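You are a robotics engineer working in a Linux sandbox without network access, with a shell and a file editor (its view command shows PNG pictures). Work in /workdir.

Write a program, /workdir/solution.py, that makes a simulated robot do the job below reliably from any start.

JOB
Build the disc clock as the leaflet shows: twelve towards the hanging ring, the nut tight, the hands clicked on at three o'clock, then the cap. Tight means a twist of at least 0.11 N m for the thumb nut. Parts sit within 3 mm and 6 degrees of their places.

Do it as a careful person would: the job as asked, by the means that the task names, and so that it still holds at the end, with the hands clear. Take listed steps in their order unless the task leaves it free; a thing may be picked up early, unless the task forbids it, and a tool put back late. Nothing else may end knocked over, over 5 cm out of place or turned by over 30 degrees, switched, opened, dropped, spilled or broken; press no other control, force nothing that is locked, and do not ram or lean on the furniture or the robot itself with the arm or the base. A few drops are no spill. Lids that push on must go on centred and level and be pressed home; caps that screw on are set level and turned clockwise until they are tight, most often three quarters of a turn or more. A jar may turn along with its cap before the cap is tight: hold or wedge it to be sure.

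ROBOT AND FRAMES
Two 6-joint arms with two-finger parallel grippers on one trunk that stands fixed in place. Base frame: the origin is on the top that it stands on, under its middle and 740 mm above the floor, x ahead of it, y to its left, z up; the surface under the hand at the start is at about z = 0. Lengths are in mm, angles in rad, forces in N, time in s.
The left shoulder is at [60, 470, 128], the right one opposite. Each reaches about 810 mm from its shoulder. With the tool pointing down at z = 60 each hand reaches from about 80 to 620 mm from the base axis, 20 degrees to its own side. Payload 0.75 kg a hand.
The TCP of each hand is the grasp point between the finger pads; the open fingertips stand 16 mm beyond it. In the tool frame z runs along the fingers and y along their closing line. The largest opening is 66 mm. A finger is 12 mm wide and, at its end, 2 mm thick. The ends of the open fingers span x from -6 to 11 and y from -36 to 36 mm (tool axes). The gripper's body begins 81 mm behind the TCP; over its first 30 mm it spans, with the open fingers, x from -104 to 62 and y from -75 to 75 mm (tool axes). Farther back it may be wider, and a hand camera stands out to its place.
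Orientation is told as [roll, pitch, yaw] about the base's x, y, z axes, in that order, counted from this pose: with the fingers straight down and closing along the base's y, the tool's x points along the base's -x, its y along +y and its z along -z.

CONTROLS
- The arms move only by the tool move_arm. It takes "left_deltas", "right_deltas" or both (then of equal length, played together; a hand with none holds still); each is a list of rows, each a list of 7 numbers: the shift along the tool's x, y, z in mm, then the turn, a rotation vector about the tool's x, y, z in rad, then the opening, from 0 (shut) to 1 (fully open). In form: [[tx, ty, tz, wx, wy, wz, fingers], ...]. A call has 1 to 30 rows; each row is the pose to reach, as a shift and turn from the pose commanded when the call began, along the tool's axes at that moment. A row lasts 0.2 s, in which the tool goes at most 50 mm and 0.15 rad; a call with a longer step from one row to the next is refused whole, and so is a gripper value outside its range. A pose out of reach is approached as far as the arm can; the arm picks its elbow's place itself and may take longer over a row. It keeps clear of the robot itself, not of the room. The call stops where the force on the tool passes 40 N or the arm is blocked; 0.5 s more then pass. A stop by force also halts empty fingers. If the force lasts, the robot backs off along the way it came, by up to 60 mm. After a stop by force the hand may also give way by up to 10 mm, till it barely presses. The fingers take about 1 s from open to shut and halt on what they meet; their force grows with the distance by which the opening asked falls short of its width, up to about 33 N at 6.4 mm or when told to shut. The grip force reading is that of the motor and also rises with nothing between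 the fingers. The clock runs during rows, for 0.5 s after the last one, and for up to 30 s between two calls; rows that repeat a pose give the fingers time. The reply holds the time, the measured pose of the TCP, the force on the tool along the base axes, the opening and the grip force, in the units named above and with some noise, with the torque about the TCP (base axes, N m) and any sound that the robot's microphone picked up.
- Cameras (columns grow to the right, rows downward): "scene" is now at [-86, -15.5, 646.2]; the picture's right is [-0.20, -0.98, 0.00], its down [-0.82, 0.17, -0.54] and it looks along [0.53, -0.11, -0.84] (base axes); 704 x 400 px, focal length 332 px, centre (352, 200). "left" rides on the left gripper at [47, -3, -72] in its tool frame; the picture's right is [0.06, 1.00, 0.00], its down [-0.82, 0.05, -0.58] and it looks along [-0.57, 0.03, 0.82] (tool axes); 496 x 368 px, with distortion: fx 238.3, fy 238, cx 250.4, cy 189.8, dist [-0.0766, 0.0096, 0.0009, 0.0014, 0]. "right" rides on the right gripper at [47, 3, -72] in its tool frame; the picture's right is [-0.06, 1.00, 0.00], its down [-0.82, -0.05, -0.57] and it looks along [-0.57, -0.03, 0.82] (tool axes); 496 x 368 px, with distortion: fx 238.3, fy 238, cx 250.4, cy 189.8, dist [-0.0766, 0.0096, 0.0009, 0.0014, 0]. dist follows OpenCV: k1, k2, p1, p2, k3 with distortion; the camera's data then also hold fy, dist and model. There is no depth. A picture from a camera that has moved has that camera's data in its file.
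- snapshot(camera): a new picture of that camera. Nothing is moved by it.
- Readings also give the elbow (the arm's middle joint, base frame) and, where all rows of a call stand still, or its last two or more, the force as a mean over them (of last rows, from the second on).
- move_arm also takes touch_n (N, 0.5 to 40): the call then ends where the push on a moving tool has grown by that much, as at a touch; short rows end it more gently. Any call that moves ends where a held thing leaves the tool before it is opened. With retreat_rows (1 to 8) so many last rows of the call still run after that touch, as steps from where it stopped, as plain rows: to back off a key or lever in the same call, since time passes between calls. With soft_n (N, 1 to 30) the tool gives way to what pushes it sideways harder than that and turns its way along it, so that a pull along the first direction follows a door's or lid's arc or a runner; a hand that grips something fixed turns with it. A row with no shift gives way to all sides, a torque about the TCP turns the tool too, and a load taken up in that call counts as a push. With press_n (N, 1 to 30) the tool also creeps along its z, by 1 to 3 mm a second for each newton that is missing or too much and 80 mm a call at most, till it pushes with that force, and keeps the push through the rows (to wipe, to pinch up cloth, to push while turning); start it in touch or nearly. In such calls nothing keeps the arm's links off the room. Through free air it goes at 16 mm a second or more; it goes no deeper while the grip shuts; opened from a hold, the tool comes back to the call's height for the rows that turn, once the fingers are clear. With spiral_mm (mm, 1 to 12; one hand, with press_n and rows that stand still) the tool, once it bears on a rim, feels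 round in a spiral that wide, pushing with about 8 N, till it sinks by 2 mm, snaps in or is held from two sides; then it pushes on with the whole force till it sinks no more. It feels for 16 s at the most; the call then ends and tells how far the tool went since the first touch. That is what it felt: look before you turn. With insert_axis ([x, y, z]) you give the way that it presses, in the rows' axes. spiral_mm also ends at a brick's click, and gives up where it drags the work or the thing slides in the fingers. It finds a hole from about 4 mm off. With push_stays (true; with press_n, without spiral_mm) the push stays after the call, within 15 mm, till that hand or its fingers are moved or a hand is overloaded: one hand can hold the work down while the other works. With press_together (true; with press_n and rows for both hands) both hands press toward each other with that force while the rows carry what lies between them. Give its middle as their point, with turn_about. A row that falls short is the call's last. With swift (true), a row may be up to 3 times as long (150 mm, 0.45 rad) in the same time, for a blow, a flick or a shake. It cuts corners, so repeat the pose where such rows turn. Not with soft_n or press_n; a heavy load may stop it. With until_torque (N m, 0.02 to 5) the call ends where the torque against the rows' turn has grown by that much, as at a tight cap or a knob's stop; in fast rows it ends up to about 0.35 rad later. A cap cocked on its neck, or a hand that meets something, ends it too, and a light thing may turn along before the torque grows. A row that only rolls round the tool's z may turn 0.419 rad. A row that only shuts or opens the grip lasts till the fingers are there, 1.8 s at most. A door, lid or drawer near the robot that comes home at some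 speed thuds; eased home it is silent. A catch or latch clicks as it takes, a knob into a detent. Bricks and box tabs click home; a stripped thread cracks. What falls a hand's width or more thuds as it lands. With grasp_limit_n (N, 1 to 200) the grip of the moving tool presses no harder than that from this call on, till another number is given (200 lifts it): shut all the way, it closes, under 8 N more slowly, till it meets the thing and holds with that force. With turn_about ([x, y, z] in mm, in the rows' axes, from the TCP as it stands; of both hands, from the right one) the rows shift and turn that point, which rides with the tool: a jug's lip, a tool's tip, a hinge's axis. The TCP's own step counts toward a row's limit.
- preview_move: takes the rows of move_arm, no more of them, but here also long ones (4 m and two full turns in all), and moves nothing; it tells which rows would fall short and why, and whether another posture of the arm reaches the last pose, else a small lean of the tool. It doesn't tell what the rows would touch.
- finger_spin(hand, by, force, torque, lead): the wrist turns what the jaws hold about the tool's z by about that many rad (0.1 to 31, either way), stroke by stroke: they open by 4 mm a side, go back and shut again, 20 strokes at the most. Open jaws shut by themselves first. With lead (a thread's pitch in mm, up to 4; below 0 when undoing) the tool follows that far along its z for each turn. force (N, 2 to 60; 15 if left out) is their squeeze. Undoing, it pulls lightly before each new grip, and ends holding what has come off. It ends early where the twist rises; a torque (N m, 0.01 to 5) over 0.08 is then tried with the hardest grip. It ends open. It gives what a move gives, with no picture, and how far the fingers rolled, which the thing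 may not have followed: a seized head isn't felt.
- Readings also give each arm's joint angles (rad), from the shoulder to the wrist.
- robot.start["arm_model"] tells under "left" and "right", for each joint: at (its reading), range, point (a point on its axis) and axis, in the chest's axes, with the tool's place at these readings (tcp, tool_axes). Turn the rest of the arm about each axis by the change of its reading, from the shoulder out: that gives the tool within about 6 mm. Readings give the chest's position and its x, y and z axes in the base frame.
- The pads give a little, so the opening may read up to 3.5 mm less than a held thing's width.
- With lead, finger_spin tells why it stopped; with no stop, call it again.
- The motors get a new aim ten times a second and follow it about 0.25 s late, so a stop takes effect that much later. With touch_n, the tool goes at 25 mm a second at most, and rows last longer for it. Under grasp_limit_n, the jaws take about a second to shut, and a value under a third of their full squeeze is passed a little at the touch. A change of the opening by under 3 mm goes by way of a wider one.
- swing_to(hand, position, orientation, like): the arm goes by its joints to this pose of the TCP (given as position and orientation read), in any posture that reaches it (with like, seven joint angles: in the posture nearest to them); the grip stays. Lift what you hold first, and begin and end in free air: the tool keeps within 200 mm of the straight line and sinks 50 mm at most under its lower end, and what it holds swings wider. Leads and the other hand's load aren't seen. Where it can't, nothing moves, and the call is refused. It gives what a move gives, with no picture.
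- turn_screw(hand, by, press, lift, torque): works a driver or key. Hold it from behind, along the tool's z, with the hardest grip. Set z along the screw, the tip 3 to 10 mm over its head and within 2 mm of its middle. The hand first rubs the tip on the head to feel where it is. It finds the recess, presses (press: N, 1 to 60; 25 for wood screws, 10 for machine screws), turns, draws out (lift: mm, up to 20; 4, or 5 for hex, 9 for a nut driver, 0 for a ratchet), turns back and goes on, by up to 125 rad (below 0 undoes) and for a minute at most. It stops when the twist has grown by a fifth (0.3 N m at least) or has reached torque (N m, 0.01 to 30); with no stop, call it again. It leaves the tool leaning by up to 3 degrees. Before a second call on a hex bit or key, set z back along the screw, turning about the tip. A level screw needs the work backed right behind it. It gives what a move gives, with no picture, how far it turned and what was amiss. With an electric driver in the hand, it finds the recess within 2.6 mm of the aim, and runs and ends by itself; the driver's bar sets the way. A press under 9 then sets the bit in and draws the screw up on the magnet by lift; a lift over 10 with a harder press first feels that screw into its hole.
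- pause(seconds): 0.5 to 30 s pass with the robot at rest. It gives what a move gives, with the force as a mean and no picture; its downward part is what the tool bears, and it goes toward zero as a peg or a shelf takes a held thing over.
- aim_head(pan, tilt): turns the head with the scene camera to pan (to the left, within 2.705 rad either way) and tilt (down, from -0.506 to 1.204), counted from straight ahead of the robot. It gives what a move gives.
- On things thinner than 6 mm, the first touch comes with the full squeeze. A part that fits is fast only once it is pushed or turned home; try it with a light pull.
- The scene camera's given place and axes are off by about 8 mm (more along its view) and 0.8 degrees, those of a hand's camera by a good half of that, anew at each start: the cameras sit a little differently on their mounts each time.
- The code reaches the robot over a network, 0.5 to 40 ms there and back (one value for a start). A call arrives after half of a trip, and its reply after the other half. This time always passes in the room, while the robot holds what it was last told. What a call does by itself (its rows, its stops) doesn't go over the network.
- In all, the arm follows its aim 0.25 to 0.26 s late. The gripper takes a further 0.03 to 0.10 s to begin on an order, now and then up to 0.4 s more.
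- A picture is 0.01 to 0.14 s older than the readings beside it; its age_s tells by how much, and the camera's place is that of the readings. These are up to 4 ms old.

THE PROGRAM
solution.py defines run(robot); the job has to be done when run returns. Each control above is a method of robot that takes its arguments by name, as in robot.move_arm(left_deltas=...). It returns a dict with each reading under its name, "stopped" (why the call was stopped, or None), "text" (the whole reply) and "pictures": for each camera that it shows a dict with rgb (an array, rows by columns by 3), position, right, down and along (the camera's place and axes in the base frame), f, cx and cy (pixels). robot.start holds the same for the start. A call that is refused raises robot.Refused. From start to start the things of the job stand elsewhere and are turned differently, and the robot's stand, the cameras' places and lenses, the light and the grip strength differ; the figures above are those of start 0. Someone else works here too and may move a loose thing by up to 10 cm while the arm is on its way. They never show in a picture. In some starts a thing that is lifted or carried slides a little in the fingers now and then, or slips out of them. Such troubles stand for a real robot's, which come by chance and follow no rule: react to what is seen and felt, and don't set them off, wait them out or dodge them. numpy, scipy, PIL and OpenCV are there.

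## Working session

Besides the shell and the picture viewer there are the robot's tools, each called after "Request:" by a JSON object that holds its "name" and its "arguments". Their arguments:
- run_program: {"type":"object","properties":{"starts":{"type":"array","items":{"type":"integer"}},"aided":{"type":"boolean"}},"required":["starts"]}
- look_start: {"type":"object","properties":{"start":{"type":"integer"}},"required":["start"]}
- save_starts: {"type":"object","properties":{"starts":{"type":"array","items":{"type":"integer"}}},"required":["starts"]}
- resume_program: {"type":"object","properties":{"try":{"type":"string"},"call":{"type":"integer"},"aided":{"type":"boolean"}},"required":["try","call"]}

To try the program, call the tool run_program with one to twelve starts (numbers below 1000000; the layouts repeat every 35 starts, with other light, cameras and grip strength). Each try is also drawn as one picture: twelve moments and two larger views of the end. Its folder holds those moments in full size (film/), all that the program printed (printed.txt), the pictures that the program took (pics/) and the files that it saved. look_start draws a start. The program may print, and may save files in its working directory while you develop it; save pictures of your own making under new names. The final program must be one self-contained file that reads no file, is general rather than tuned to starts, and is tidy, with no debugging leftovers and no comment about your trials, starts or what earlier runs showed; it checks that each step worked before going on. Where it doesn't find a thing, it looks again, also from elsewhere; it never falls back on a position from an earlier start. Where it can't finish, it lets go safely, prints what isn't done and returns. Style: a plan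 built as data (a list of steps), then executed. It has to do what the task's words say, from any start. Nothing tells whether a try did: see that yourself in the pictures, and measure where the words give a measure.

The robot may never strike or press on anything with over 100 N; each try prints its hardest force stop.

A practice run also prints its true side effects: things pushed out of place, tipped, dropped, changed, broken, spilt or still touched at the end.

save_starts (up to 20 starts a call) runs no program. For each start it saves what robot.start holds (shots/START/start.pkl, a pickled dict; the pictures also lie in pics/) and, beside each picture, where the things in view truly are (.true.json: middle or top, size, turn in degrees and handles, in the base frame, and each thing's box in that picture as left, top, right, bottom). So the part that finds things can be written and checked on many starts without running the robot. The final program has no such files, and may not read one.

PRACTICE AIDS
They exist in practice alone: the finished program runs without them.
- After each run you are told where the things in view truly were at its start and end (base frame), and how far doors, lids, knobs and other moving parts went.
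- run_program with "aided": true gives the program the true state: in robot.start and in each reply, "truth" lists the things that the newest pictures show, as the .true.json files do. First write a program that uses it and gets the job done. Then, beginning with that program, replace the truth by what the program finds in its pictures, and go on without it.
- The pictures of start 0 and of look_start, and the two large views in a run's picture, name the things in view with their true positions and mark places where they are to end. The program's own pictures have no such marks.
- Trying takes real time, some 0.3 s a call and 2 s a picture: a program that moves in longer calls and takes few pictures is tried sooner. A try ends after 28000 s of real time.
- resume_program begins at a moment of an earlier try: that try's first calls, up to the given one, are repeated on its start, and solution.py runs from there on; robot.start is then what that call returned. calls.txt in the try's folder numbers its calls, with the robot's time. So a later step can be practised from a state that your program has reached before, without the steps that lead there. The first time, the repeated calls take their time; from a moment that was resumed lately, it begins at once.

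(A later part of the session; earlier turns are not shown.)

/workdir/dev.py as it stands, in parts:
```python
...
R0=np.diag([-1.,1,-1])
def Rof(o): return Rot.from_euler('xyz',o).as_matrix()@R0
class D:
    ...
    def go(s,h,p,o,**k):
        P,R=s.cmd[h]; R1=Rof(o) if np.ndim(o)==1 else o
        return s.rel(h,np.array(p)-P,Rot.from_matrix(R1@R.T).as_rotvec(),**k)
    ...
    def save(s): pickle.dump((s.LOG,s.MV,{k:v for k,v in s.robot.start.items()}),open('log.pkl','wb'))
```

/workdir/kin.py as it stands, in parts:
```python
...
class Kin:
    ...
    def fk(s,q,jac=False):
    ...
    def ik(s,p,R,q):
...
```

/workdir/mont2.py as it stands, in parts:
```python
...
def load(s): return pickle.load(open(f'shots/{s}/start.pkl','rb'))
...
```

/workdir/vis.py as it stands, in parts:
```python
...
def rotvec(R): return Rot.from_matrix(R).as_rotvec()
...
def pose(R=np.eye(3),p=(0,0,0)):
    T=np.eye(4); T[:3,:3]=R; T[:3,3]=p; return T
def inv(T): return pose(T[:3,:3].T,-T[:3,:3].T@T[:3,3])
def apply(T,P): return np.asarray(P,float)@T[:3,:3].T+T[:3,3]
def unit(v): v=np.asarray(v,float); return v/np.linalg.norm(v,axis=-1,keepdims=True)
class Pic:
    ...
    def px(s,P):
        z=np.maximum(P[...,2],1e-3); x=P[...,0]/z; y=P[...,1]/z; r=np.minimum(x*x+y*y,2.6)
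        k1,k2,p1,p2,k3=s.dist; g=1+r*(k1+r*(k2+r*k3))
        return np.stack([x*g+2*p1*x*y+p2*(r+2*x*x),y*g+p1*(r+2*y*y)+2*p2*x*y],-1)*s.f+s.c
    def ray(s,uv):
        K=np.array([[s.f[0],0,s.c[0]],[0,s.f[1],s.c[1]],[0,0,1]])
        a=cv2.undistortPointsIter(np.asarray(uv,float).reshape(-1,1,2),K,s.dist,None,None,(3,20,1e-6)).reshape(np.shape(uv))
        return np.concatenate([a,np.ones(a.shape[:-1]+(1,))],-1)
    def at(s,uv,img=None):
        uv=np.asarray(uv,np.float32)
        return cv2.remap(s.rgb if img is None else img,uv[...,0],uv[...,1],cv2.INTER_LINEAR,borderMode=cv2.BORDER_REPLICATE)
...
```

```bash
cd /workdir; cat > an7.py <<'E'
import pickle,sys,glob
from vis import *
from kin import *
from dev import Rof
np.set_printoptions(precision=2,suppress=True,linewidth=200)
im=np.full((800,1900,3),255,np.uint8)
for k,run in enumerate(sorted(glob.glob('runs/007_*'))):
    L,MV,st=pickle.load(open(f'{run}/log.pkl','rb')); h='right'; K=Kin(st,h)
    last={}
    for tag,hh,c,r in MV:
        if hh!=h: continue
        q=np.array(r[h+'_joint angles'])[J]; qc=K.ik(*c,q); qm=K.ik(np.array(r[h+'_position']),Rof(r[h+'_orientation']),q)
        if tag[:1]=='j':
            j=int(tag[1]); P=np.array(r[h+'_position'])
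            if j not in last: last[j]=[qc[j],P,None,K.fk(qm,True)[2][:3,j]]
            a=last[j]; x=np.degrees(qc[j]-a[0]); y=np.degrees((P-a[1])@a[3]/(a[3]@a[3]))
            sc=110 if j in(1,2) else 220
            pt=(int(190+380*j+x*sc),int(200+400*k-y*sc)); cv2.circle(im,pt,3,(0,0,255),-1)
            if a[2]: cv2.line(im,a[2],pt,(0,0,0))
            a[2]=pt
        elif tag and k==0: print(tag,c[0],r[h+'_position'],np.degrees(qc-qm),r[h+'_ft_force'],r[h+'_ft_torque'],r['stopped'])
cv2.imwrite('tmp/a.png',im)
E
python3 an7.py; grep -v "^left\|^chest\|^head\|elbow\|joint" runs/007_start3/printed.txt
```

```text
press [231.98   3.77  47.  ] [231.3, 2.0, 44.2] [-0.1  -0.26 -0.11  0.25 -0.28  0.22] [0.3, 0.9, 0.7] [-0.04, 0.01, 0.02] None
press [231.98   3.77  44.  ] [231.7, 2.5, 40.5] [-0.07 -0.43  0.06  0.25 -0.27  0.24] [-0.9, 0.4, 0.8] [-0.06, 0.05, 0.0] None
press [231.98   3.77  41.  ] [231.2, 1.5, 37.6] [-0.09 -0.21 -0.32  0.25 -0.12  0.23] [0.0, 0.4, 1.9] [-0.06, 0.04, 0.01] None
press [231.98   3.77  38.  ] [231.5, 2.0, 35.0] [-0.08 -0.3  -0.08  0.25 -0.27  0.24] [0.8, 0.1, -0.1] [0.01, 0.04, -0.02] None
press [231.98   3.77  35.  ] [231.4, 1.8, 32.7] [-0.08 -0.21 -0.1   0.25 -0.34  0.23] [-0.7, 0.4, 6.3] [-0.1, 0.08, -0.02] None
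press [231.98   3.77  32.  ] [231.5, 1.8, 32.7] [-0.07  0.    0.13  0.25 -0.78  0.24] [-0.1, -1.2, 10.3] [-0.1, 0.1, 0.02] None
press [231.98   3.77  29.  ] [231.5, 1.8, 32.7] [-0.05  0.3   0.21  0.21 -1.05  0.27] [-0.8, -3.2, 14.0] [-0.16, 0.16, 0.08] None
press [231.98   3.77  26.  ] [231.7, 2.2, 32.5] [-0.07  0.56  0.32  0.26 -1.22  0.24] [-0.6, -5.1, 16.3] [-0.18, 0.19, 0.06] None
press [231.98   3.77  23.  ] [231.9, 2.5, 32.5] [-0.03  0.87  0.38  0.18 -1.37  0.31] [-1.2, -6.3, 18.3] [-0.24, 0.23, 0.06] None
press [231.98   3.77  20.  ] [232.3, 4.0, 32.6] [-0.05  1.11  0.59  0.2  -1.38  0.28] [-1.5, -6.1, 20.3] [-0.21, 0.18, 0.06] None
press [231.98   3.77  17.  ] [232.4, 4.0, 32.6] [-0.07  1.4   0.67  0.3  -1.67  0.22] [-2.5, -7.8, 23.1] [-0.22, 0.25, 0.09] None
press [231.98   3.77  87.  ] [229.0, -2.3, 67.5] [-0.16 -1.65 -1.02  0.19 -0.14  0.33] [-0.1, -0.4, -1.7] [0.05, -0.01, 0.02] None
touch [231.98   3.77  25.  ] [231.1, 2.3, 32.8] [-0.13  0.47  0.74  0.25 -1.86  0.3 ] [-0.1, -0.4, -0.1] [0.07, -0.01, 0.03] stopped in row 9 (right hand): the force on the tool changed by as much as was asked; the commanded pose now lies on the row's line, as far along as the tool got
pressn [231.98   3.77  25.  ] [231.3, 2.4, 32.7] [-0.07  0.62  0.47  0.15 -1.46  0.27] [-1.2, -4.6, 9.6] [-0.1, 0.08, 0.02] None
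still [231.98   3.77  25.  ] [231.3, 2.5, 32.7] [-0.08  0.6   0.5   0.15 -1.47  0.27] [-1.0, -3.7, 9.7] [-0.06, 0.08, 0.02] None
up [231.98   3.77  55.  ] [229.0, -2.4, 40.5] [-0.13 -1.45 -0.39  0.12 -0.81  0.25] [-0.2, 0.3, -2.1] [0.01, -0.03, -0.03] None
clock: 175.0
right_position: [231.1, 2.3, 32.8]
right_orientation: [-0.012, 0.0, 0.009]
right_ft_force: [-0.1, -0.4, -0.1]
right_ft_torque: [0.07, -0.01, 0.03]
right_gripper_width: 0.0
right_grasp_force: 19.0
stopped in row 9 (right hand): the force on the tool changed by as much as was asked; the commanded pose now lies on the row's line, as far along as the tool got
clock: 177.5
right_position: [231.3, 2.4, 32.7]
right_orientation: [-0.007, 0.0, 0.007]
right_ft_force: [-1.2, -4.6, 9.6]
right_mean force: [-0.62, -2.57, 9.03]
right_ft_torque: [-0.1, 0.08, 0.02]
right_gripper_width: 0.0
right_grasp_force: 19.1
clock: 178.4
right_position: [231.3, 2.5, 32.7]
right_orientation: [-0.007, 0.0, 0.007]
right_ft_force: [-1.0, -3.7, 9.7]
right_mean force: [-1.04, -3.79, 10.45]
right_ft_torque: [-0.06, 0.08, 0.02]
right_gripper_width: 0.0
right_grasp_force: 19.4
clock: 179.3
right_position: [229.0, -2.4, 40.5]
right_orientation: [-0.044, 0.014, 0.007]
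right_ft_force: [-0.2, 0.3, -2.1]
right_ft_torque: [0.01, -0.03, -0.03]
right_gripper_width: 0.0
right_grasp_force: 18.8
```

View /workdir/tmp/a.png

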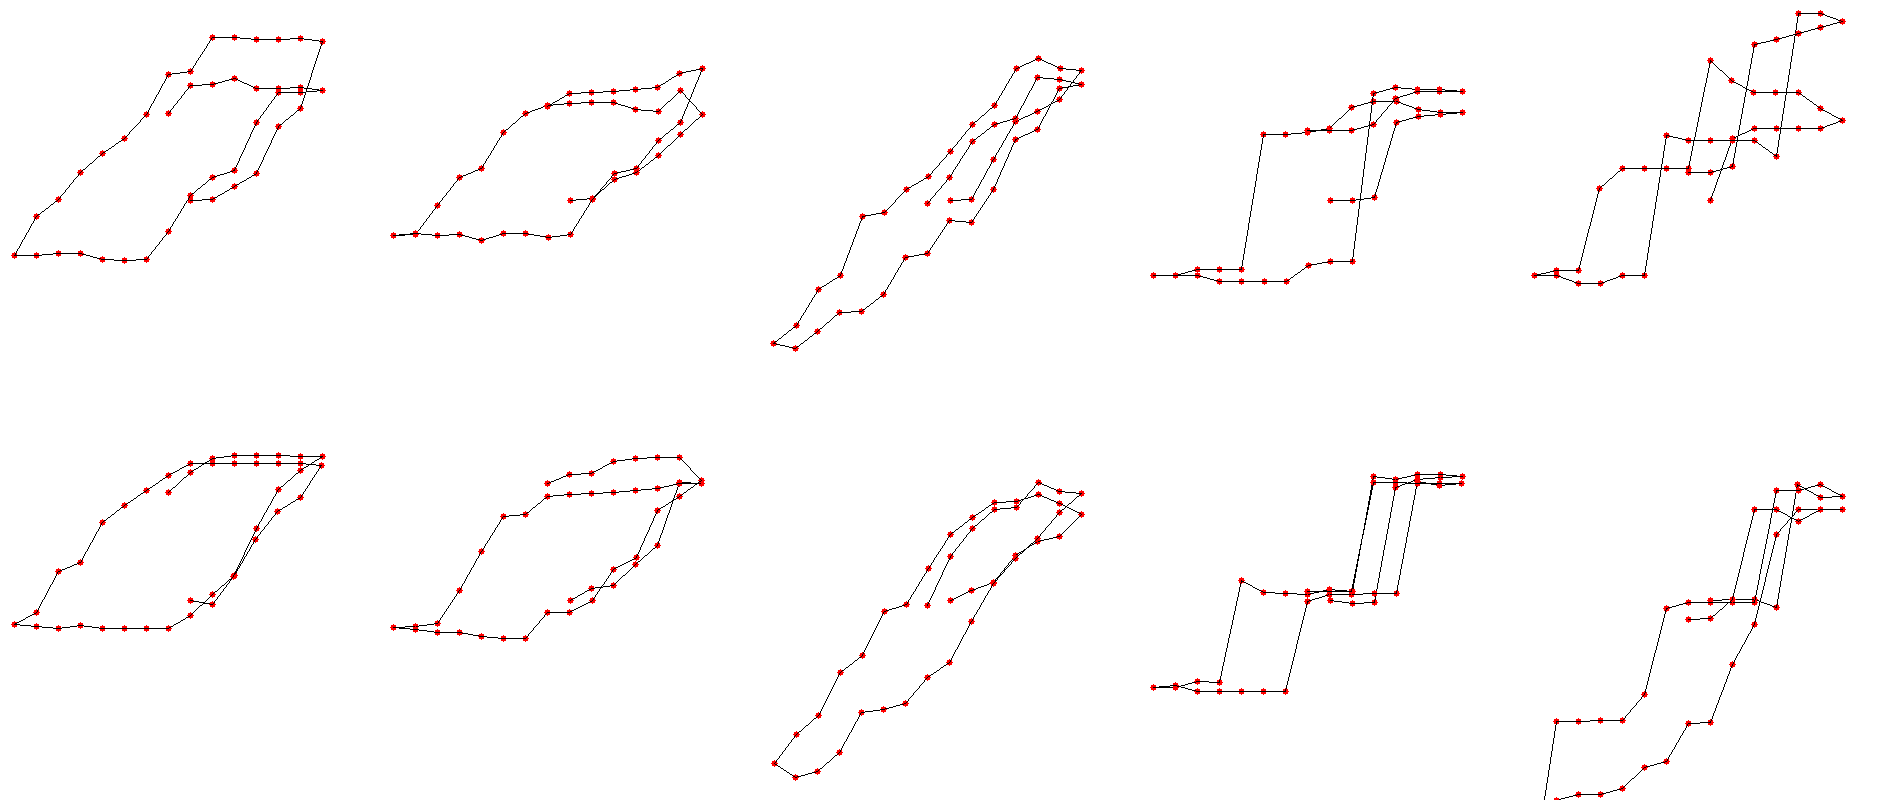

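```bash
cd /workdir
python3 - <<'E'
import pickle,cv2,numpy as np
L,MV,st=pickle.load(open('runs/006_start4/log.pkl','rb'))
ims=[]
for i,b in ((9,(130,110,370,230)),(6,(130,110,370,230)),(8,(130,110,370,230)),(2,(130,110,370,230))):
    im=L[i][2]['rgb'][b[1]:b[3],b[0]:b[2],::-1]; print(L[i][3]['right_gripper_width'])
    im=(255*(im/255.)**.6).astype('u1')
    ims.append(cv2.resize(im,None,fx=4,fy=4,interpolation=cv2.INTER_CUBIC))
cv2.imwrite('tmp/a.png',np.vstack([np.hstack(ims[:2]),np.hstack(ims[2:])]))
E
```

```text
66.0
24.0
0.0
66.0
```

View /workdir/tmp/a.png

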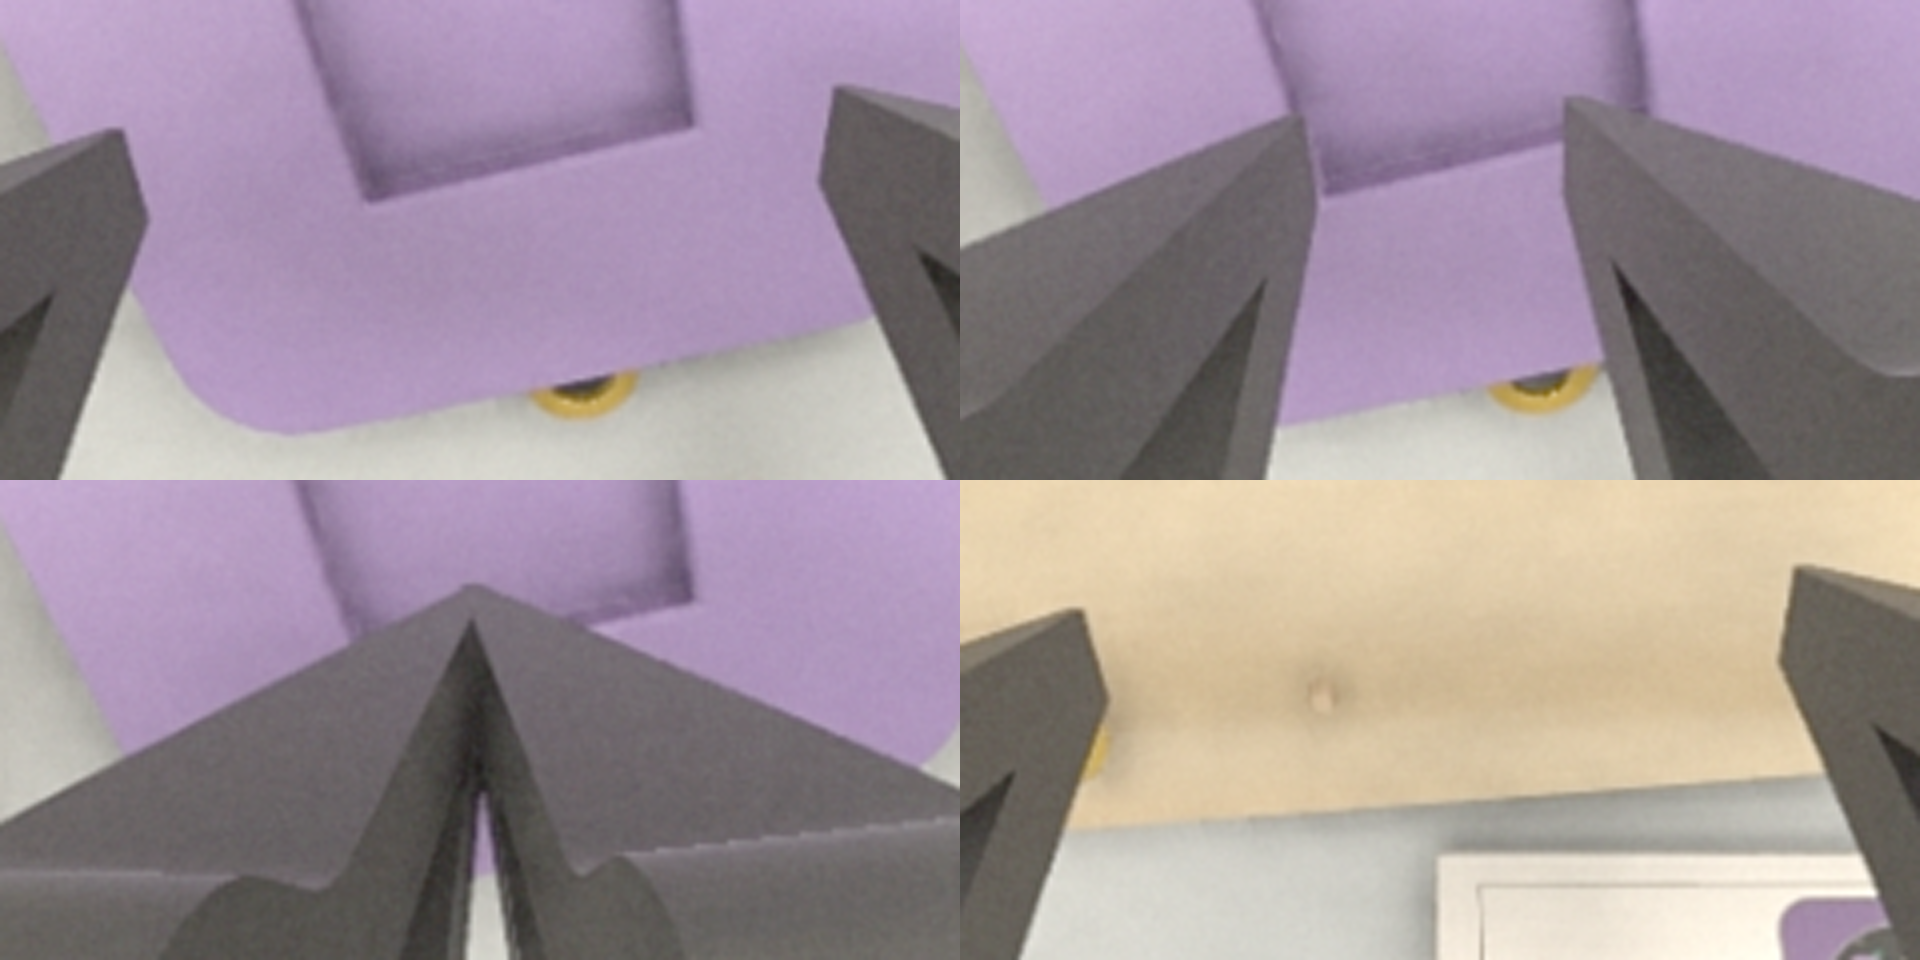

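```bash
cd /workdir; cat > an8.py <<'E'
import pickle,sys
from vis import *
from dev import Rof
np.set_printoptions(precision=2,suppress=True,linewidth=200)
def line(pic,a,b,t0,t1):
    d=unit(b-a); n=np.array([-d[1],d[0]]); s=np.linspace(t0,t1,14); t=np.arange(-5,5.01,.5)
    for it in range(3):
        uv=a+s[:,None]*d; pr=pic.at(uv[:,None]+t[None,:,None]*n).mean(-1)
        lo,hi=pr[:,:2].mean(1),pr[:,-2:].mean(1); m=(pr-hi[:,None])/(lo-hi)[:,None]
        off=(m.sum(1)-.5*(m[:,0]+m[:,-1]))*.5-5; c=np.polyfit(s,off,1); sd=np.std(off-np.polyval(c,s))
        a2=a+n*c[1]; d=unit(d+n*c[0]); n=np.array([-d[1],d[0]]); a=a2
    return a,d,sd
def meet(l1,l2):
    t=np.linalg.solve(np.c_[l1[1],-l2[1]],l2[0]-l1[0]); return l1[0]+t[0]*l1[1]
def tips(pic,M,w):
    out=[]; g=cv2.GaussianBlur(pic.rgb.mean(-1),(0,0),1)
    for sg in(-1,1):
        P=pic.px(apply(inv(M),[[6,sg*w/2,16],[-6,sg*w/2,16],[-9,sg*w/2,0],[14,sg*(w/2+12),-5]])); best=None
        for du in range(-26,27):
            for dv in range(-26,27):
                Q=P+[du,dv]; pts=[];ns=[]
                for a,b in((0,1),(1,2),(3,0)):
                    d=unit(Q[b]-Q[a]); n=np.array([-d[1],d[0]])*sg; pts+=[Q[a]+(Q[b]-Q[a])*f for f in((.1,.3,.5,.7,.9) if a==0 else (.1,.3,.5) if a==1 else (.7,.8,.9))]; ns+=[n]*(len(pts)-len(ns))
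                pts=np.array(pts);ns=np.array(ns); i=np.round(pts-2*ns).astype(int);o=np.round(pts+2*ns).astype(int)
                sc=np.minimum(np.log(g[o[:,1],o[:,0]]/g[i[:,1],i[:,0]]),.6).sum()
                if best is None or sc>best[0]: best=(sc,Q)
        Q=best[1]
        for it in range(2):
            l2=line(pic,Q[0],Q[1],4,np.linalg.norm(Q[1]-Q[0])-4); l3=line(pic,Q[1],Q[2],5,30); l1=line(pic,Q[0],Q[3],9,32)
            A,B=meet(l1,l2),meet(l2,l3); Q=np.array([A,B,B+30*l3[1],A+30*l1[1]])
        out.append((Q,max(l1[2],l2[2],l3[2])))
    return out
M={}
st=pickle.load(open('shots/0/start.pkl','rb'))
for h in('left','right'):
    Ms=[]
    for s in range(35):
        st=pickle.load(open(f'shots/{s}/start.pkl','rb')); Ms.append(inv(pose(Rof(st[h+'_orientation']),st[h+'_position']))@Pic(st['pictures'][h]).read)
    M[h]=pose(Rot.from_matrix([m[:3,:3] for m in Ms]).mean().as_matrix(),np.mean([m[:3,3] for m in Ms],0))
    print(h,M[h][:3,3],np.std([m[:3,3] for m in Ms],0),np.round(rotvec(M[h][:3,:3]),4).tolist(),np.degrees(np.std([rotvec(m[:3,:3]) for m in Ms],0)))
print([ (round(pickle.load(open(f'shots/{s}/start.pkl','rb'))['pictures']['right']['f'])) for s in range(35)])
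R=[]
for s in range(0,35):
    st=pickle.load(open(f'shots/{s}/start.pkl','rb'))
    for h in M:
        pic=Pic(st['pictures'][h])
        try: (l,e1),(r,e2)=tips(pic,M[h],66)
        except Exception as e: continue
        if max(e1,e2)>.15: continue
        row=[]
        for k in range(4):
            a,b=[M[h][:3,:3]@pic.ray(x[k]) for x in(l,r)]; a/=a[2]; b/=b[2]; t=66/(b[1]-a[1]); row+=list(M[h][:3,3]+t*(a+b)/2)+[t*(b-a)[0]]
        R.append(row)
R=np.array(R); print(len(R)); print(np.median(R,0).reshape(4,4)); print(R.mean(0).reshape(4,4)); print(R.std(0).reshape(4,4)); print('A-B',(R[:,:3]-R[:,4:7]).mean(0),(R[:,:3]-R[:,4:7]).std(0))
for s in(1,4,12):
    L,MV,st=pickle.load(open(f'runs/006_start{s}/log.pkl','rb'))
    for i in(9,5,6,7):
        pic=Pic(L[i][2]); w=L[i][3]['right_gripper_width']; h='right'
        (l,e1),(r,e2)=tips(pic,M[h],w); row=[]
        for k in range(2):
            a,b=[M[h][:3,:3]@pic.ray(x[k]) for x in(l,r)]; a/=a[2]; b/=b[2]
            if i==9: T=(66/(b[1]-a[1])); Ts=Ts+[T] if k else [T]
            row+=[Ts[k]*(b[1]-a[1])]+list(M[h][:3,3]+Ts[k]*(a+b)/2)
        print(s,w,np.array(row),round(max(e1,e2),2))
E
python3 an8.py 2>&1 | grep -v Warn
```

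```text
left [ 47.38  -2.84 -71.26] [0.64 0.52 0.51] [-0.4897, -0.4616, 1.4597] [0.06 0.07 0.05]
right [ 47.57   2.83 -72.66] [0.16 0.15 0.24] [-0.4689, -0.4981, 1.5742] [0.07 0.07 0.06]
[238, 238, 238, 238, 238, 238, 238, 238, 238, 238, 238, 238, 238, 238, 238, 238, 238, 238, 238, 238, 238, 238, 238, 238, 238, 238, 238, 238, 238, 238, 238, 238, 238, 238, 238]
6
[[ 6.59  0.87 15.42  0.23]
 [-3.46  0.9  15.64  0.24]
 [-6.35  0.94 -0.69  0.45]
 [15.2   1.15 -8.99  0.17]]
[[ 7.07  1.33 15.86  0.21]
 [-3.06  1.33 15.97  0.12]
 [-5.88  1.25 -0.59  0.26]
 [15.75  1.32 -9.06  0.16]]
[[1.59 2.35 3.21 0.33]
 [1.65 2.33 3.15 0.23]
 [1.63 2.21 2.32 0.39]
 [1.12 1.89 1.74 0.31]]
A-B [10.13  0.01 -0.11] [0.12 0.06 0.15]
1 66.0 [66.   14.79  1.35 13.7  66.    5.    1.31 13.6 ] 0.37
1 39.9 [40.15 14.66  1.48 13.7  39.81  5.06  1.33 13.6 ] 0.22
1 24.1 [35.45  4.65  6.17 13.7  28.61 -3.73  4.19 13.6 ] 4.74
1 12.9 [  60.23 -112.83  -21.47   13.7    19.83  -12.1     1.29   13.6 ] 283.65
4 66.0 [66.   13.48 -0.21  9.88 66.    3.95 -0.27 10.31] 0.52
4 40.0 [39.65 14.23 -0.33  9.88 40.23  3.54 -0.06 10.31] 0.78
4 24.0 [22.28 10.74 -0.62  9.88 31.77 -9.09 -3.34 10.31] 49.01
4 12.9 [ 14.27 -12.22   0.62   9.88  13.31   2.48  -0.15  10.31] 11.79
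12 65.9 [66.   11.22 -5.23 15.18 66.    1.3  -5.24 15.1 ] 0.28
12 40.0 [49.61  9.91 -0.42 15.18 41.16 -0.86 -4.63 15.1 ] 1.93
12 23.9 [29.26 -3.14 -2.19 15.18 26.97 -4.7  -3.99 15.1 ] 2.55
12 13.0 [  8.04  28.85 -10.13  15.18  13.94  -2.7   -4.16  15.1 ] 3.14
```

```bash
cd /workdir; sed -i 's/if max(e1,e2)>.15: continue/if max(e1,e2)>.45: continue/; s/^for s in(1,4,12):/print(np.c_[R[:,:3],R[:,4:7]-R[:,:3]][::3]); pickle.dump(R,open("tmp\/R.pkl","wb"))\nfor s in():/' an8.py; python3 an8.py 2>&1 | grep -v Warn | tail -42; python3 - <<'E'
import pickle
from vis import *
from dev import Rof
np.set_printoptions(precision=2,suppress=True,linewidth=200)
for s in range(8):
    st=pickle.load(open(f'shots/{s}/start.pkl','rb'))
    print([(inv(pose(Rof(st[h+'_orientation']),st[h+'_position']))@Pic(st['pictures'][h]).read)[:3,3] for h in('left','right')])
E
```

```text
left [ 47.38  -2.84 -71.26] [0.64 0.52 0.51] [-0.4897, -0.4616, 1.4597] [0.06 0.07 0.05]
right [ 47.57   2.83 -72.66] [0.16 0.15 0.24] [-0.4689, -0.4981, 1.5742] [0.07 0.07 0.06]
[238, 238, 238, 238, 238, 238, 238, 238, 238, 238, 238, 238, 238, 238, 238, 238, 238, 238, 238, 238, 238, 238, 238, 238, 238, 238, 238, 238, 238, 238, 238, 238, 238, 238, 238]
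21
[[ 9.98 -0.16 14.1   0.09]
 [-0.02 -0.26 14.42  0.2 ]
 [-2.87 -0.19 -1.5   0.37]
 [18.13 -0.12 -9.37  0.07]]
[[10.19 -0.42 14.77  0.17]
 [ 0.19 -0.47 14.93  0.25]
 [-2.65 -0.4  -1.44  0.34]
 [18.27  0.01 -9.42  0.18]]
[[3.46 2.48 3.46 0.3 ]
 [3.55 2.48 3.38 0.5 ]
 [3.46 2.34 2.54 0.53]
 [2.59 1.91 1.82 0.3 ]]
A-B [10.01  0.05 -0.16] [0.19 0.12 0.38]
[[ 11.45  -0.41  12.04  -9.45  -0.42   1.66]
 [  9.68   1.97  16.94  -9.96  -0.08   0.13]
 [ 15.85  -2.11   9.85 -10.01   0.    -0.03]
 [  8.19   1.24  13.63 -10.23  -0.03   0.17]
 [ 14.06   1.9   12.39  -9.8   -0.01  -0.16]
 [  8.2   -0.82  18.46  -9.98   0.11   0.02]
 [ 14.56  -4.86   9.69 -10.11  -0.16   0.24]]
[array([ 47.57,  -2.22, -71.21]), array([ 47.48,   2.49, -72.43])]
[array([ 47.39,  -2.38, -71.4 ]), array([ 47.65,   3.07, -72.49])]
[array([ 47.78,  -3.33, -71.41]), array([ 47.52,   3.02, -72.32])]
[array([ 47.29,  -3.47, -71.41]), array([ 47.79,   2.76, -72.38])]
[array([ 46.73,  -3.59, -71.25]), array([ 47.83,   2.84, -72.94])]
[array([ 47.89,  -2.28, -71.39]), array([ 47.33,   2.88, -72.53])]
[array([ 48.33,  -2.77, -71.49]), array([ 47.41,   3.01, -72.58])]
[array([ 45.13,  -2.13, -68.67]), array([ 47.61,   2.71, -72.89])]
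```

```bash
cd /workdir
cat > solution.py <<'E'
import sys; sys.path.insert(0,'/workdir')
from dev import *
from kin import *
def run(robot):
    d=D(robot); K={h:Kin(robot.start,h) for h in('left','right')}
    for h in K: d.cmd[h]=(d.cmd[h][0]+[0,0,5],R0.copy())
    t=d.T['clock plaque']; a=np.radians(t['yaw']); c=np.array(t['centre'])-9*np.array([-np.sin(a),np.cos(a),0]); c[2]=0
    d.go('left',[300,330,230],[0,0,0])
    h='right'; d.g[h]=0.2; k=K[h]
    d.go(h,c+[0,0,180],[0,0,0]); d.go(h,c+[0,0,90],[0,0,0],hold=2)
    def play(qs,tag):
        P,R=d.cmd[h]; rows=[]
        for q in qs:
            p,Rq=k.fk(q); rows.append(list(np.r_[R.T@(p-P),Rot.from_matrix(R.T@Rq).as_rotvec(),d.g[h]]))
        d.r=robot.move_arm(right_deltas=rows); d.cmd[h]=(p,Rq)
        d.MV.append((tag,h,d.cmd[h],{k:v for k,v in d.r.items() if k not in('pictures','truth')}))
    q0=k.ik(*d.cmd[h],np.array(d.r[h+'_joint angles'])[J]); rng=np.random.default_rng(0)
    P0=d.cmd[h][0]
    for name,ex,n in (('A',[1,-2,-1.5,1.5,1.5,0],2),('B',[1,-2,-1.5,1.5,1.5,0],6),('C',[1,-2,1.5,1.5,-1.5,0],4)):
        for i in range(12):
            q=k.ik(P0+np.r_[rng.uniform(-1,1,2),0],R0,q0); e=np.radians(ex)
            play([q+e/2,q+e,q+e]+[q+e*(1-(j+1)/n) for j in range(n)]+[q],name)
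            if i%4==3:
                for j in range(3):
                    q=q+np.radians([0,.2,0,0,0,0]); play([q],name+'s')
    for i in range(10):
        q=k.ik(P0+np.r_[rng.uniform(-1,1,2),0],R0,q0)
        play([q+np.radians([1.2,1.5,1.5,1.5,1.5,0])*a for a in(1,1,-.8,-.8,.6,.6,-.45,-.45,.33,-.24,.17,-.1,.05,0)],'D')
    d.save()
E
cat > an9.py <<'E'
import pickle,sys,glob
from vis import *
np.set_printoptions(precision=2,suppress=True,linewidth=200)
for run in sorted(glob.glob('runs/008_*')):
    L,MV,st=pickle.load(open(f'{run}/log.pkl','rb')); h='right'; E={}; prev=None
    for tag,hh,c,r in MV:
        if hh!=h: continue
        p=np.array(r[h+'_position']); E.setdefault(tag,[]).append(p-c[0] if len(tag)==1 or prev is None else p-prev); prev=p
    for t in E:
        if t: print(run,t,np.mean(E[t],0),np.std(E[t],0))
E
```

```text
(no output)
```

Request:
{"name": "run_program", "arguments": {"starts": [2,5,26], "aided": true}}

```text
start 2: the program crashed; ended at 105 s after 67 calls; force stops 0; side effects: none; picture: runs/008_start2/film.png
truly, at the start (base frame, mm): clock plaque middle [156.0, 12.0, 10.0], turned -88.0 degrees; rubber spacer middle [61.0, -116.0, 5.0], turned 11.0 degrees; painted dial middle [166.0, 192.0, 35.0], turned -84.0 degrees; brass washer middle [215.0, -315.0, 18.0], turned -90.0 degrees; clock movement middle [221.0, -143.0, 40.0], turned 33.0 degrees; thumb nut middle [125.0, -270.0, 14.0], turned 130.0 degrees; hour hand middle [81.0, -248.0, 21.0], turned -90.0 degrees; minute hand middle [90.0, -179.0, 21.0], turned -90.0 degrees; centre cap middle [127.0, -229.0, 15.0], turned -25.0 degrees; clock leaflet middle [389.0, -34.0, 133.0], turned -89.0 degrees; dial rest middle [166.0, 192.0,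 18.0], turned -109.0 degrees; clock parts board middle [141.0, -239.0, 12.0], turned -90.0 degrees
truly, at the end (base frame, mm): clock plaque middle [156.0, 12.0, 10.0], turned -88.0 degrees; rubber spacer middle [61.0, -116.0, 5.0], turned 11.0 degrees; painted dial middle [166.0, 192.0, 35.0], turned -84.0 degrees; brass washer middle [215.0, -315.0, 18.0], turned -90.0 degrees; clock movement middle [221.0, -143.0, 40.0], turned 33.0 degrees; thumb nut middle [125.0, -270.0, 14.0], turned 130.0 degrees; hour hand middle [81.0, -248.0, 21.0], turned -90.0 degrees; minute hand middle [90.0, -179.0, 21.0], turned -90.0 degrees; centre cap middle [127.0, -229.0, 15.0], turned -25.0 degrees; dial rest middle [166.0, 192.0, 18.0], turned -109.0 degrees; clock leaflet middle [389.0, -34.0, 133.0], turned -89.0 degrees; clock parts board middle [141.0, -239.0, 12.0], turned -90.0 degrees
Traceback (most recent call last):
  File "solution.py", line 28, in run
    play([q+np.radians([1.2,1.5,1.5,1.5,1.5,0])*a for a in(1,1,-.8,-.8,.6,.6,-.45,-.45,.33,-.24,.17,-.1,.05,0)],'D')
    ~~~~^^^^^^^^^^^^^^^^^^^^^^^^^^^^^^^^^^^^^^^^^^^^^^^^^^^^^^^^^^^^^^^^^^^^^^^^^^^^^^^^^^^^^^^^^^^^^^^^^^^^^^^^^^^^
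  File "solution.py", line 15, in play
    d.r=robot.move_arm(right_deltas=rows); d.cmd[h]=(p,Rq)
        ~~~~~~~~~~~~~~^^^^^^^^^^^^^^^^^^^
Refused: row 3 steps farther than a row can; nothing moved

start 5: the program crashed; ended at 103 s after 67 calls; force stops 0; side effects: none; picture: runs/008_start5/film.png
truly, at the start (base frame, mm): clock plaque middle [205.0, 35.0, 10.0], turned 104.0 degrees; rubber spacer middle [318.0, -207.0, 9.0], turned -130.0 degrees; painted dial middle [198.0, 274.0, 35.0], turned -44.0 degrees; brass washer middle [273.0, -260.0, 18.0], turned -90.0 degrees; clock movement middle [405.0, -303.0, 31.0], turned 79.0 degrees; thumb nut middle [200.0, -275.0, 14.0], turned -48.0 degrees; hour hand middle [138.0, -194.0, 21.0], turned -90.0 degrees; minute hand middle [147.0, -125.0, 21.0], turned -90.0 degrees; centre cap middle [276.0, -161.0, 15.0], turned 104.0 degrees; clock leaflet middle [435.0, 105.0, 133.0], turned -90.0 degrees; dial rest middle [198.0, 274.0, 18.0], turned -69.0 degrees; clock parts board middle [198.0, -185.0, 12.0], turned -90.0 degrees
truly, at the end (base frame, mm): clock plaque middle [205.0, 35.0, 10.0], turned 104.0 degrees; rubber spacer middle [318.0, -207.0, 9.0], turned -130.0 degrees; painted dial middle [198.0, 274.0, 35.0], turned -44.0 degrees; brass washer middle [273.0, -260.0, 18.0], turned -90.0 degrees; clock movement middle [405.0, -303.0, 31.0], turned 79.0 degrees; thumb nut middle [200.0, -275.0, 14.0], turned -48.0 degrees; hour hand middle [138.0, -194.0, 21.0], turned -90.0 degrees; minute hand middle [147.0, -125.0, 21.0], turned -90.0 degrees; centre cap middle [276.0, -161.0, 15.0], turned 104.0 degrees; clock leaflet middle [435.0, 105.0, 133.0], turned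 -90.0 degrees; clock parts board middle [198.0, -185.0, 12.0], turned -90.0 degrees; dial rest middle [198.0, 274.0, 18.0], turned -69.0 degrees
Traceback (most recent call last):
  File "solution.py", line 28, in run
    play([q+np.radians([1.2,1.5,1.5,1.5,1.5,0])*a for a in(1,1,-.8,-.8,.6,.6,-.45,-.45,.33,-.24,.17,-.1,.05,0)],'D')
    ~~~~^^^^^^^^^^^^^^^^^^^^^^^^^^^^^^^^^^^^^^^^^^^^^^^^^^^^^^^^^^^^^^^^^^^^^^^^^^^^^^^^^^^^^^^^^^^^^^^^^^^^^^^^^^^^
  File "solution.py", line 15, in play
    d.r=robot.move_arm(right_deltas=rows); d.cmd[h]=(p,Rq)
        ~~~~~~~~~~~~~~^^^^^^^^^^^^^^^^^^^
Refused: row 3 steps farther than a row can; nothing moved

start 26: the program crashed; ended at 100 s after 67 calls; force stops 0; side effects: none; picture: runs/008_start26/film.png
truly, at the start (base frame, mm): clock plaque middle [218.0, 109.0, 10.0], turned -174.0 degrees; rubber spacer middle [336.0, -201.0, 5.0], turned -32.0 degrees; painted dial middle [192.0, 321.0, 35.0], turned -53.0 degrees; brass washer middle [273.0, -210.0, 18.0], turned -90.0 degrees; clock movement middle [289.0, -111.0, 40.0], turned 84.0 degrees; thumb nut middle [213.0, -210.0, 14.0], turned -90.0 degrees; hour hand middle [138.0, -144.0, 21.0], turned -90.0 degrees; minute hand middle [147.0, -75.0, 21.0], turned -90.0 degrees; clock leaflet middle [444.0, 62.0, 133.0], turned -87.0 degrees; clock parts board middle [198.0, -135.0, 12.0], turned -90.0 degrees; dial rest middle [192.0, 321.0, 18.0], turned -78.0 degrees
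truly, at the end (base frame, mm): clock plaque middle [218.0, 109.0, 10.0], turned -174.0 degrees; rubber spacer middle [336.0, -201.0, 5.0], turned -32.0 degrees; painted dial middle [192.0, 321.0, 35.0], turned -53.0 degrees; brass washer middle [273.0, -210.0, 18.0], turned -90.0 degrees; clock movement middle [289.0, -111.0, 40.0], turned 84.0 degrees; thumb nut middle [213.0, -210.0, 14.0], turned -90.0 degrees; hour hand middle [138.0, -144.0, 21.0], turned -90.0 degrees; minute hand middle [147.0, -75.0, 21.0], turned -90.0 degrees; clock parts board middle [198.0, -135.0, 12.0], turned -90.0 degrees; clock leaflet middle [444.0, 62.0, 133.0], turned -87.0 degrees; dial rest middle [192.0, 321.0, 18.0], turned -78.0 degrees
Traceback (most recent call last):
  File "solution.py", line 28, in run
    play([q+np.radians([1.2,1.5,1.5,1.5,1.5,0])*a for a in(1,1,-.8,-.8,.6,.6,-.45,-.45,.33,-.24,.17,-.1,.05,0)],'D')
    ~~~~^^^^^^^^^^^^^^^^^^^^^^^^^^^^^^^^^^^^^^^^^^^^^^^^^^^^^^^^^^^^^^^^^^^^^^^^^^^^^^^^^^^^^^^^^^^^^^^^^^^^^^^^^^^^
  File "solution.py", line 15, in play
    d.r=robot.move_arm(right_deltas=rows); d.cmd[h]=(p,Rq)
        ~~~~~~~~~~~~~~^^^^^^^^^^^^^^^^^^^
Refused: row 3 steps farther than a row can; nothing moved
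```

```bash
cd /workdir; python3 an9.py
```

```text
Traceback (most recent call last):
  File "/workdir/an9.py", line 5, in <module>
    L,MV,st=pickle.load(open(f'{run}/log.pkl','rb')); h='right'; E={}; prev=None
                        ~~~~^^^^^^^^^^^^^^^^^^^^^^^
FileNotFoundError: [Errno 2] No such file or directory: 'runs/008_start2/log.pkl'
```

```bash
cd /workdir; python3 - <<'E'
s=open('solution.py').read()
s=s.replace("    for i in range(10):\n","    d.save()\n    for i in range(10):\n").replace("[1.2,1.5,1.5,1.5,1.5,0])*a for a in(1,1,-.8,-.8,.6,.6,-.45,-.45,.33,-.24,.17,-.1,.05,0)","[.8,1.4,-1.2,1.,1.,0])*a for a in(1,1,-.8,-.8,.6,.6,-.45,-.45,.33,.33,-.24,-.24,.15,.15,-.07,0)").replace("range(12)","range(8)").replace("range(10)","range(8)")
open('solution.py','w').write(s)
E
sed -i 's/008_/009_/' an9.py
```

```text
(no output)
```

Request:
{"name": "run_program", "arguments": {"starts": [2,5], "aided": true}}

```text
start 2: the program ran to its end; ended at 102 s after 53 calls; force stops 0; side effects: none; picture: runs/009_start2/film.png
truly, at the start (base frame, mm): clock plaque middle [156.0, 12.0, 10.0], turned -88.0 degrees; rubber spacer middle [61.0, -116.0, 5.0], turned 11.0 degrees; painted dial middle [166.0, 192.0, 35.0], turned -84.0 degrees; brass washer middle [215.0, -315.0, 18.0], turned -90.0 degrees; clock movement middle [221.0, -143.0, 40.0], turned 33.0 degrees; thumb nut middle [125.0, -270.0, 14.0], turned 130.0 degrees; hour hand middle [81.0, -248.0, 21.0], turned -90.0 degrees; minute hand middle [90.0, -179.0, 21.0], turned -90.0 degrees; centre cap middle [127.0, -229.0, 15.0], turned -25.0 degrees; clock leaflet middle [389.0, -34.0, 133.0], turned -89.0 degrees; dial rest middle [166.0, 192.0, 18.0], turned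 -109.0 degrees; clock parts board middle [141.0, -239.0, 12.0], turned -90.0 degrees
truly, at the end (base frame, mm): clock plaque middle [156.0, 12.0, 10.0], turned -88.0 degrees; rubber spacer middle [61.0, -116.0, 5.0], turned 11.0 degrees; painted dial middle [166.0, 192.0, 35.0], turned -84.0 degrees; brass washer middle [215.0, -315.0, 18.0], turned -90.0 degrees; clock movement middle [221.0, -143.0, 40.0], turned 33.0 degrees; thumb nut middle [125.0, -270.0, 14.0], turned 130.0 degrees; hour hand middle [81.0, -248.0, 21.0], turned -90.0 degrees; minute hand middle [90.0, -179.0, 21.0], turned -90.0 degrees; centre cap middle [127.0, -229.0, 15.0], turned -25.0 degrees; dial rest middle [166.0, 192.0, 18.0], turned -109.0 degrees; clock leaflet middle [389.0, -34.0, 133.0], turned -89.0 degrees; clock parts board middle [141.0, -239.0, 12.0], turned -90.0 degrees

start 5: the program ran to its end; ended at 101 s after 53 calls; force stops 0; side effects: none; picture: runs/009_start5/film.png
truly, at the start (base frame, mm): clock plaque middle [205.0, 35.0, 10.0], turned 104.0 degrees; rubber spacer middle [318.0, -207.0, 9.0], turned -130.0 degrees; painted dial middle [198.0, 274.0, 35.0], turned -44.0 degrees; brass washer middle [273.0, -260.0, 18.0], turned -90.0 degrees; clock movement middle [405.0, -303.0, 31.0], turned 79.0 degrees; thumb nut middle [200.0, -275.0, 14.0], turned -48.0 degrees; hour hand middle [138.0, -194.0, 21.0], turned -90.0 degrees; minute hand middle [147.0, -125.0, 21.0], turned -90.0 degrees; centre cap middle [276.0, -161.0, 15.0], turned 104.0 degrees; clock leaflet middle [435.0, 105.0, 133.0], turned -90.0 degrees; dial rest middle [198.0, 274.0, 18.0], turned -69.0 degrees; clock parts board middle [198.0, -185.0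, 12.0], turned -90.0 degrees
truly, at the end (base frame, mm): clock plaque middle [205.0, 35.0, 10.0], turned 104.0 degrees; rubber spacer middle [318.0, -207.0, 9.0], turned -130.0 degrees; painted dial middle [198.0, 274.0, 35.0], turned -44.0 degrees; brass washer middle [273.0, -260.0, 18.0], turned -90.0 degrees; clock movement middle [405.0, -303.0, 31.0], turned 79.0 degrees; thumb nut middle [200.0, -275.0, 14.0], turned -48.0 degrees; hour hand middle [138.0, -194.0, 21.0], turned -90.0 degrees; minute hand middle [147.0, -125.0, 21.0], turned -90.0 degrees; centre cap middle [276.0, -161.0, 15.0], turned 104.0 degrees; clock leaflet middle [435.0, 105.0, 133.0], turned -90.0 degrees; clock parts board middle [198.0, -185.0, 12.0], turned -90.0 degrees; dial rest middle [198.0, 274.0, 18.0], turned -69.0 degrees
```

```bash
cd /workdir; python3 an9.py
```

```text
runs/009_start2 A [-4.88 -1.94 -5.17] [0.75 0.94 0.54]
runs/009_start2 As [ 0.12 -0.73 -2.2 ] [0.38 0.82 0.74]
runs/009_start2 B [-5.08 -1.61 -5.07] [0.36 0.62 0.52]
runs/009_start2 Bs [ 0.25 -0.65 -2.33] [0.62 0.88 1.06]
runs/009_start2 C [-5.3  -4.46 -8.72] [0.38 0.44 0.37]
runs/009_start2 Cs [ 0.45  0.1  -1.07] [0.36 0.52 0.94]
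runs/009_start2 D [ -2.02  -3.99 -12.96] [0.81 0.88 0.77]
runs/009_start5 A [-3.26 -1.17 -4.21] [0.41 0.38 0.78]
runs/009_start5 As [ 0.07 -0.62 -2.57] [0.11 0.59 0.83]
runs/009_start5 B [-3.37 -0.81 -4.94] [0.44 0.4  1.12]
runs/009_start5 Bs [ 0.25 -0.62 -2.22] [0.35 0.7  1.43]
runs/009_start5 C [-3.55 -3.32 -7.76] [0.31 0.39 0.52]
runs/009_start5 Cs [ 0.3   0.12 -1.37] [0.15 0.65 0.97]
runs/009_start5 D [ -0.36  -2.78 -12.21] [0.51 0.48 0.8 ]
```

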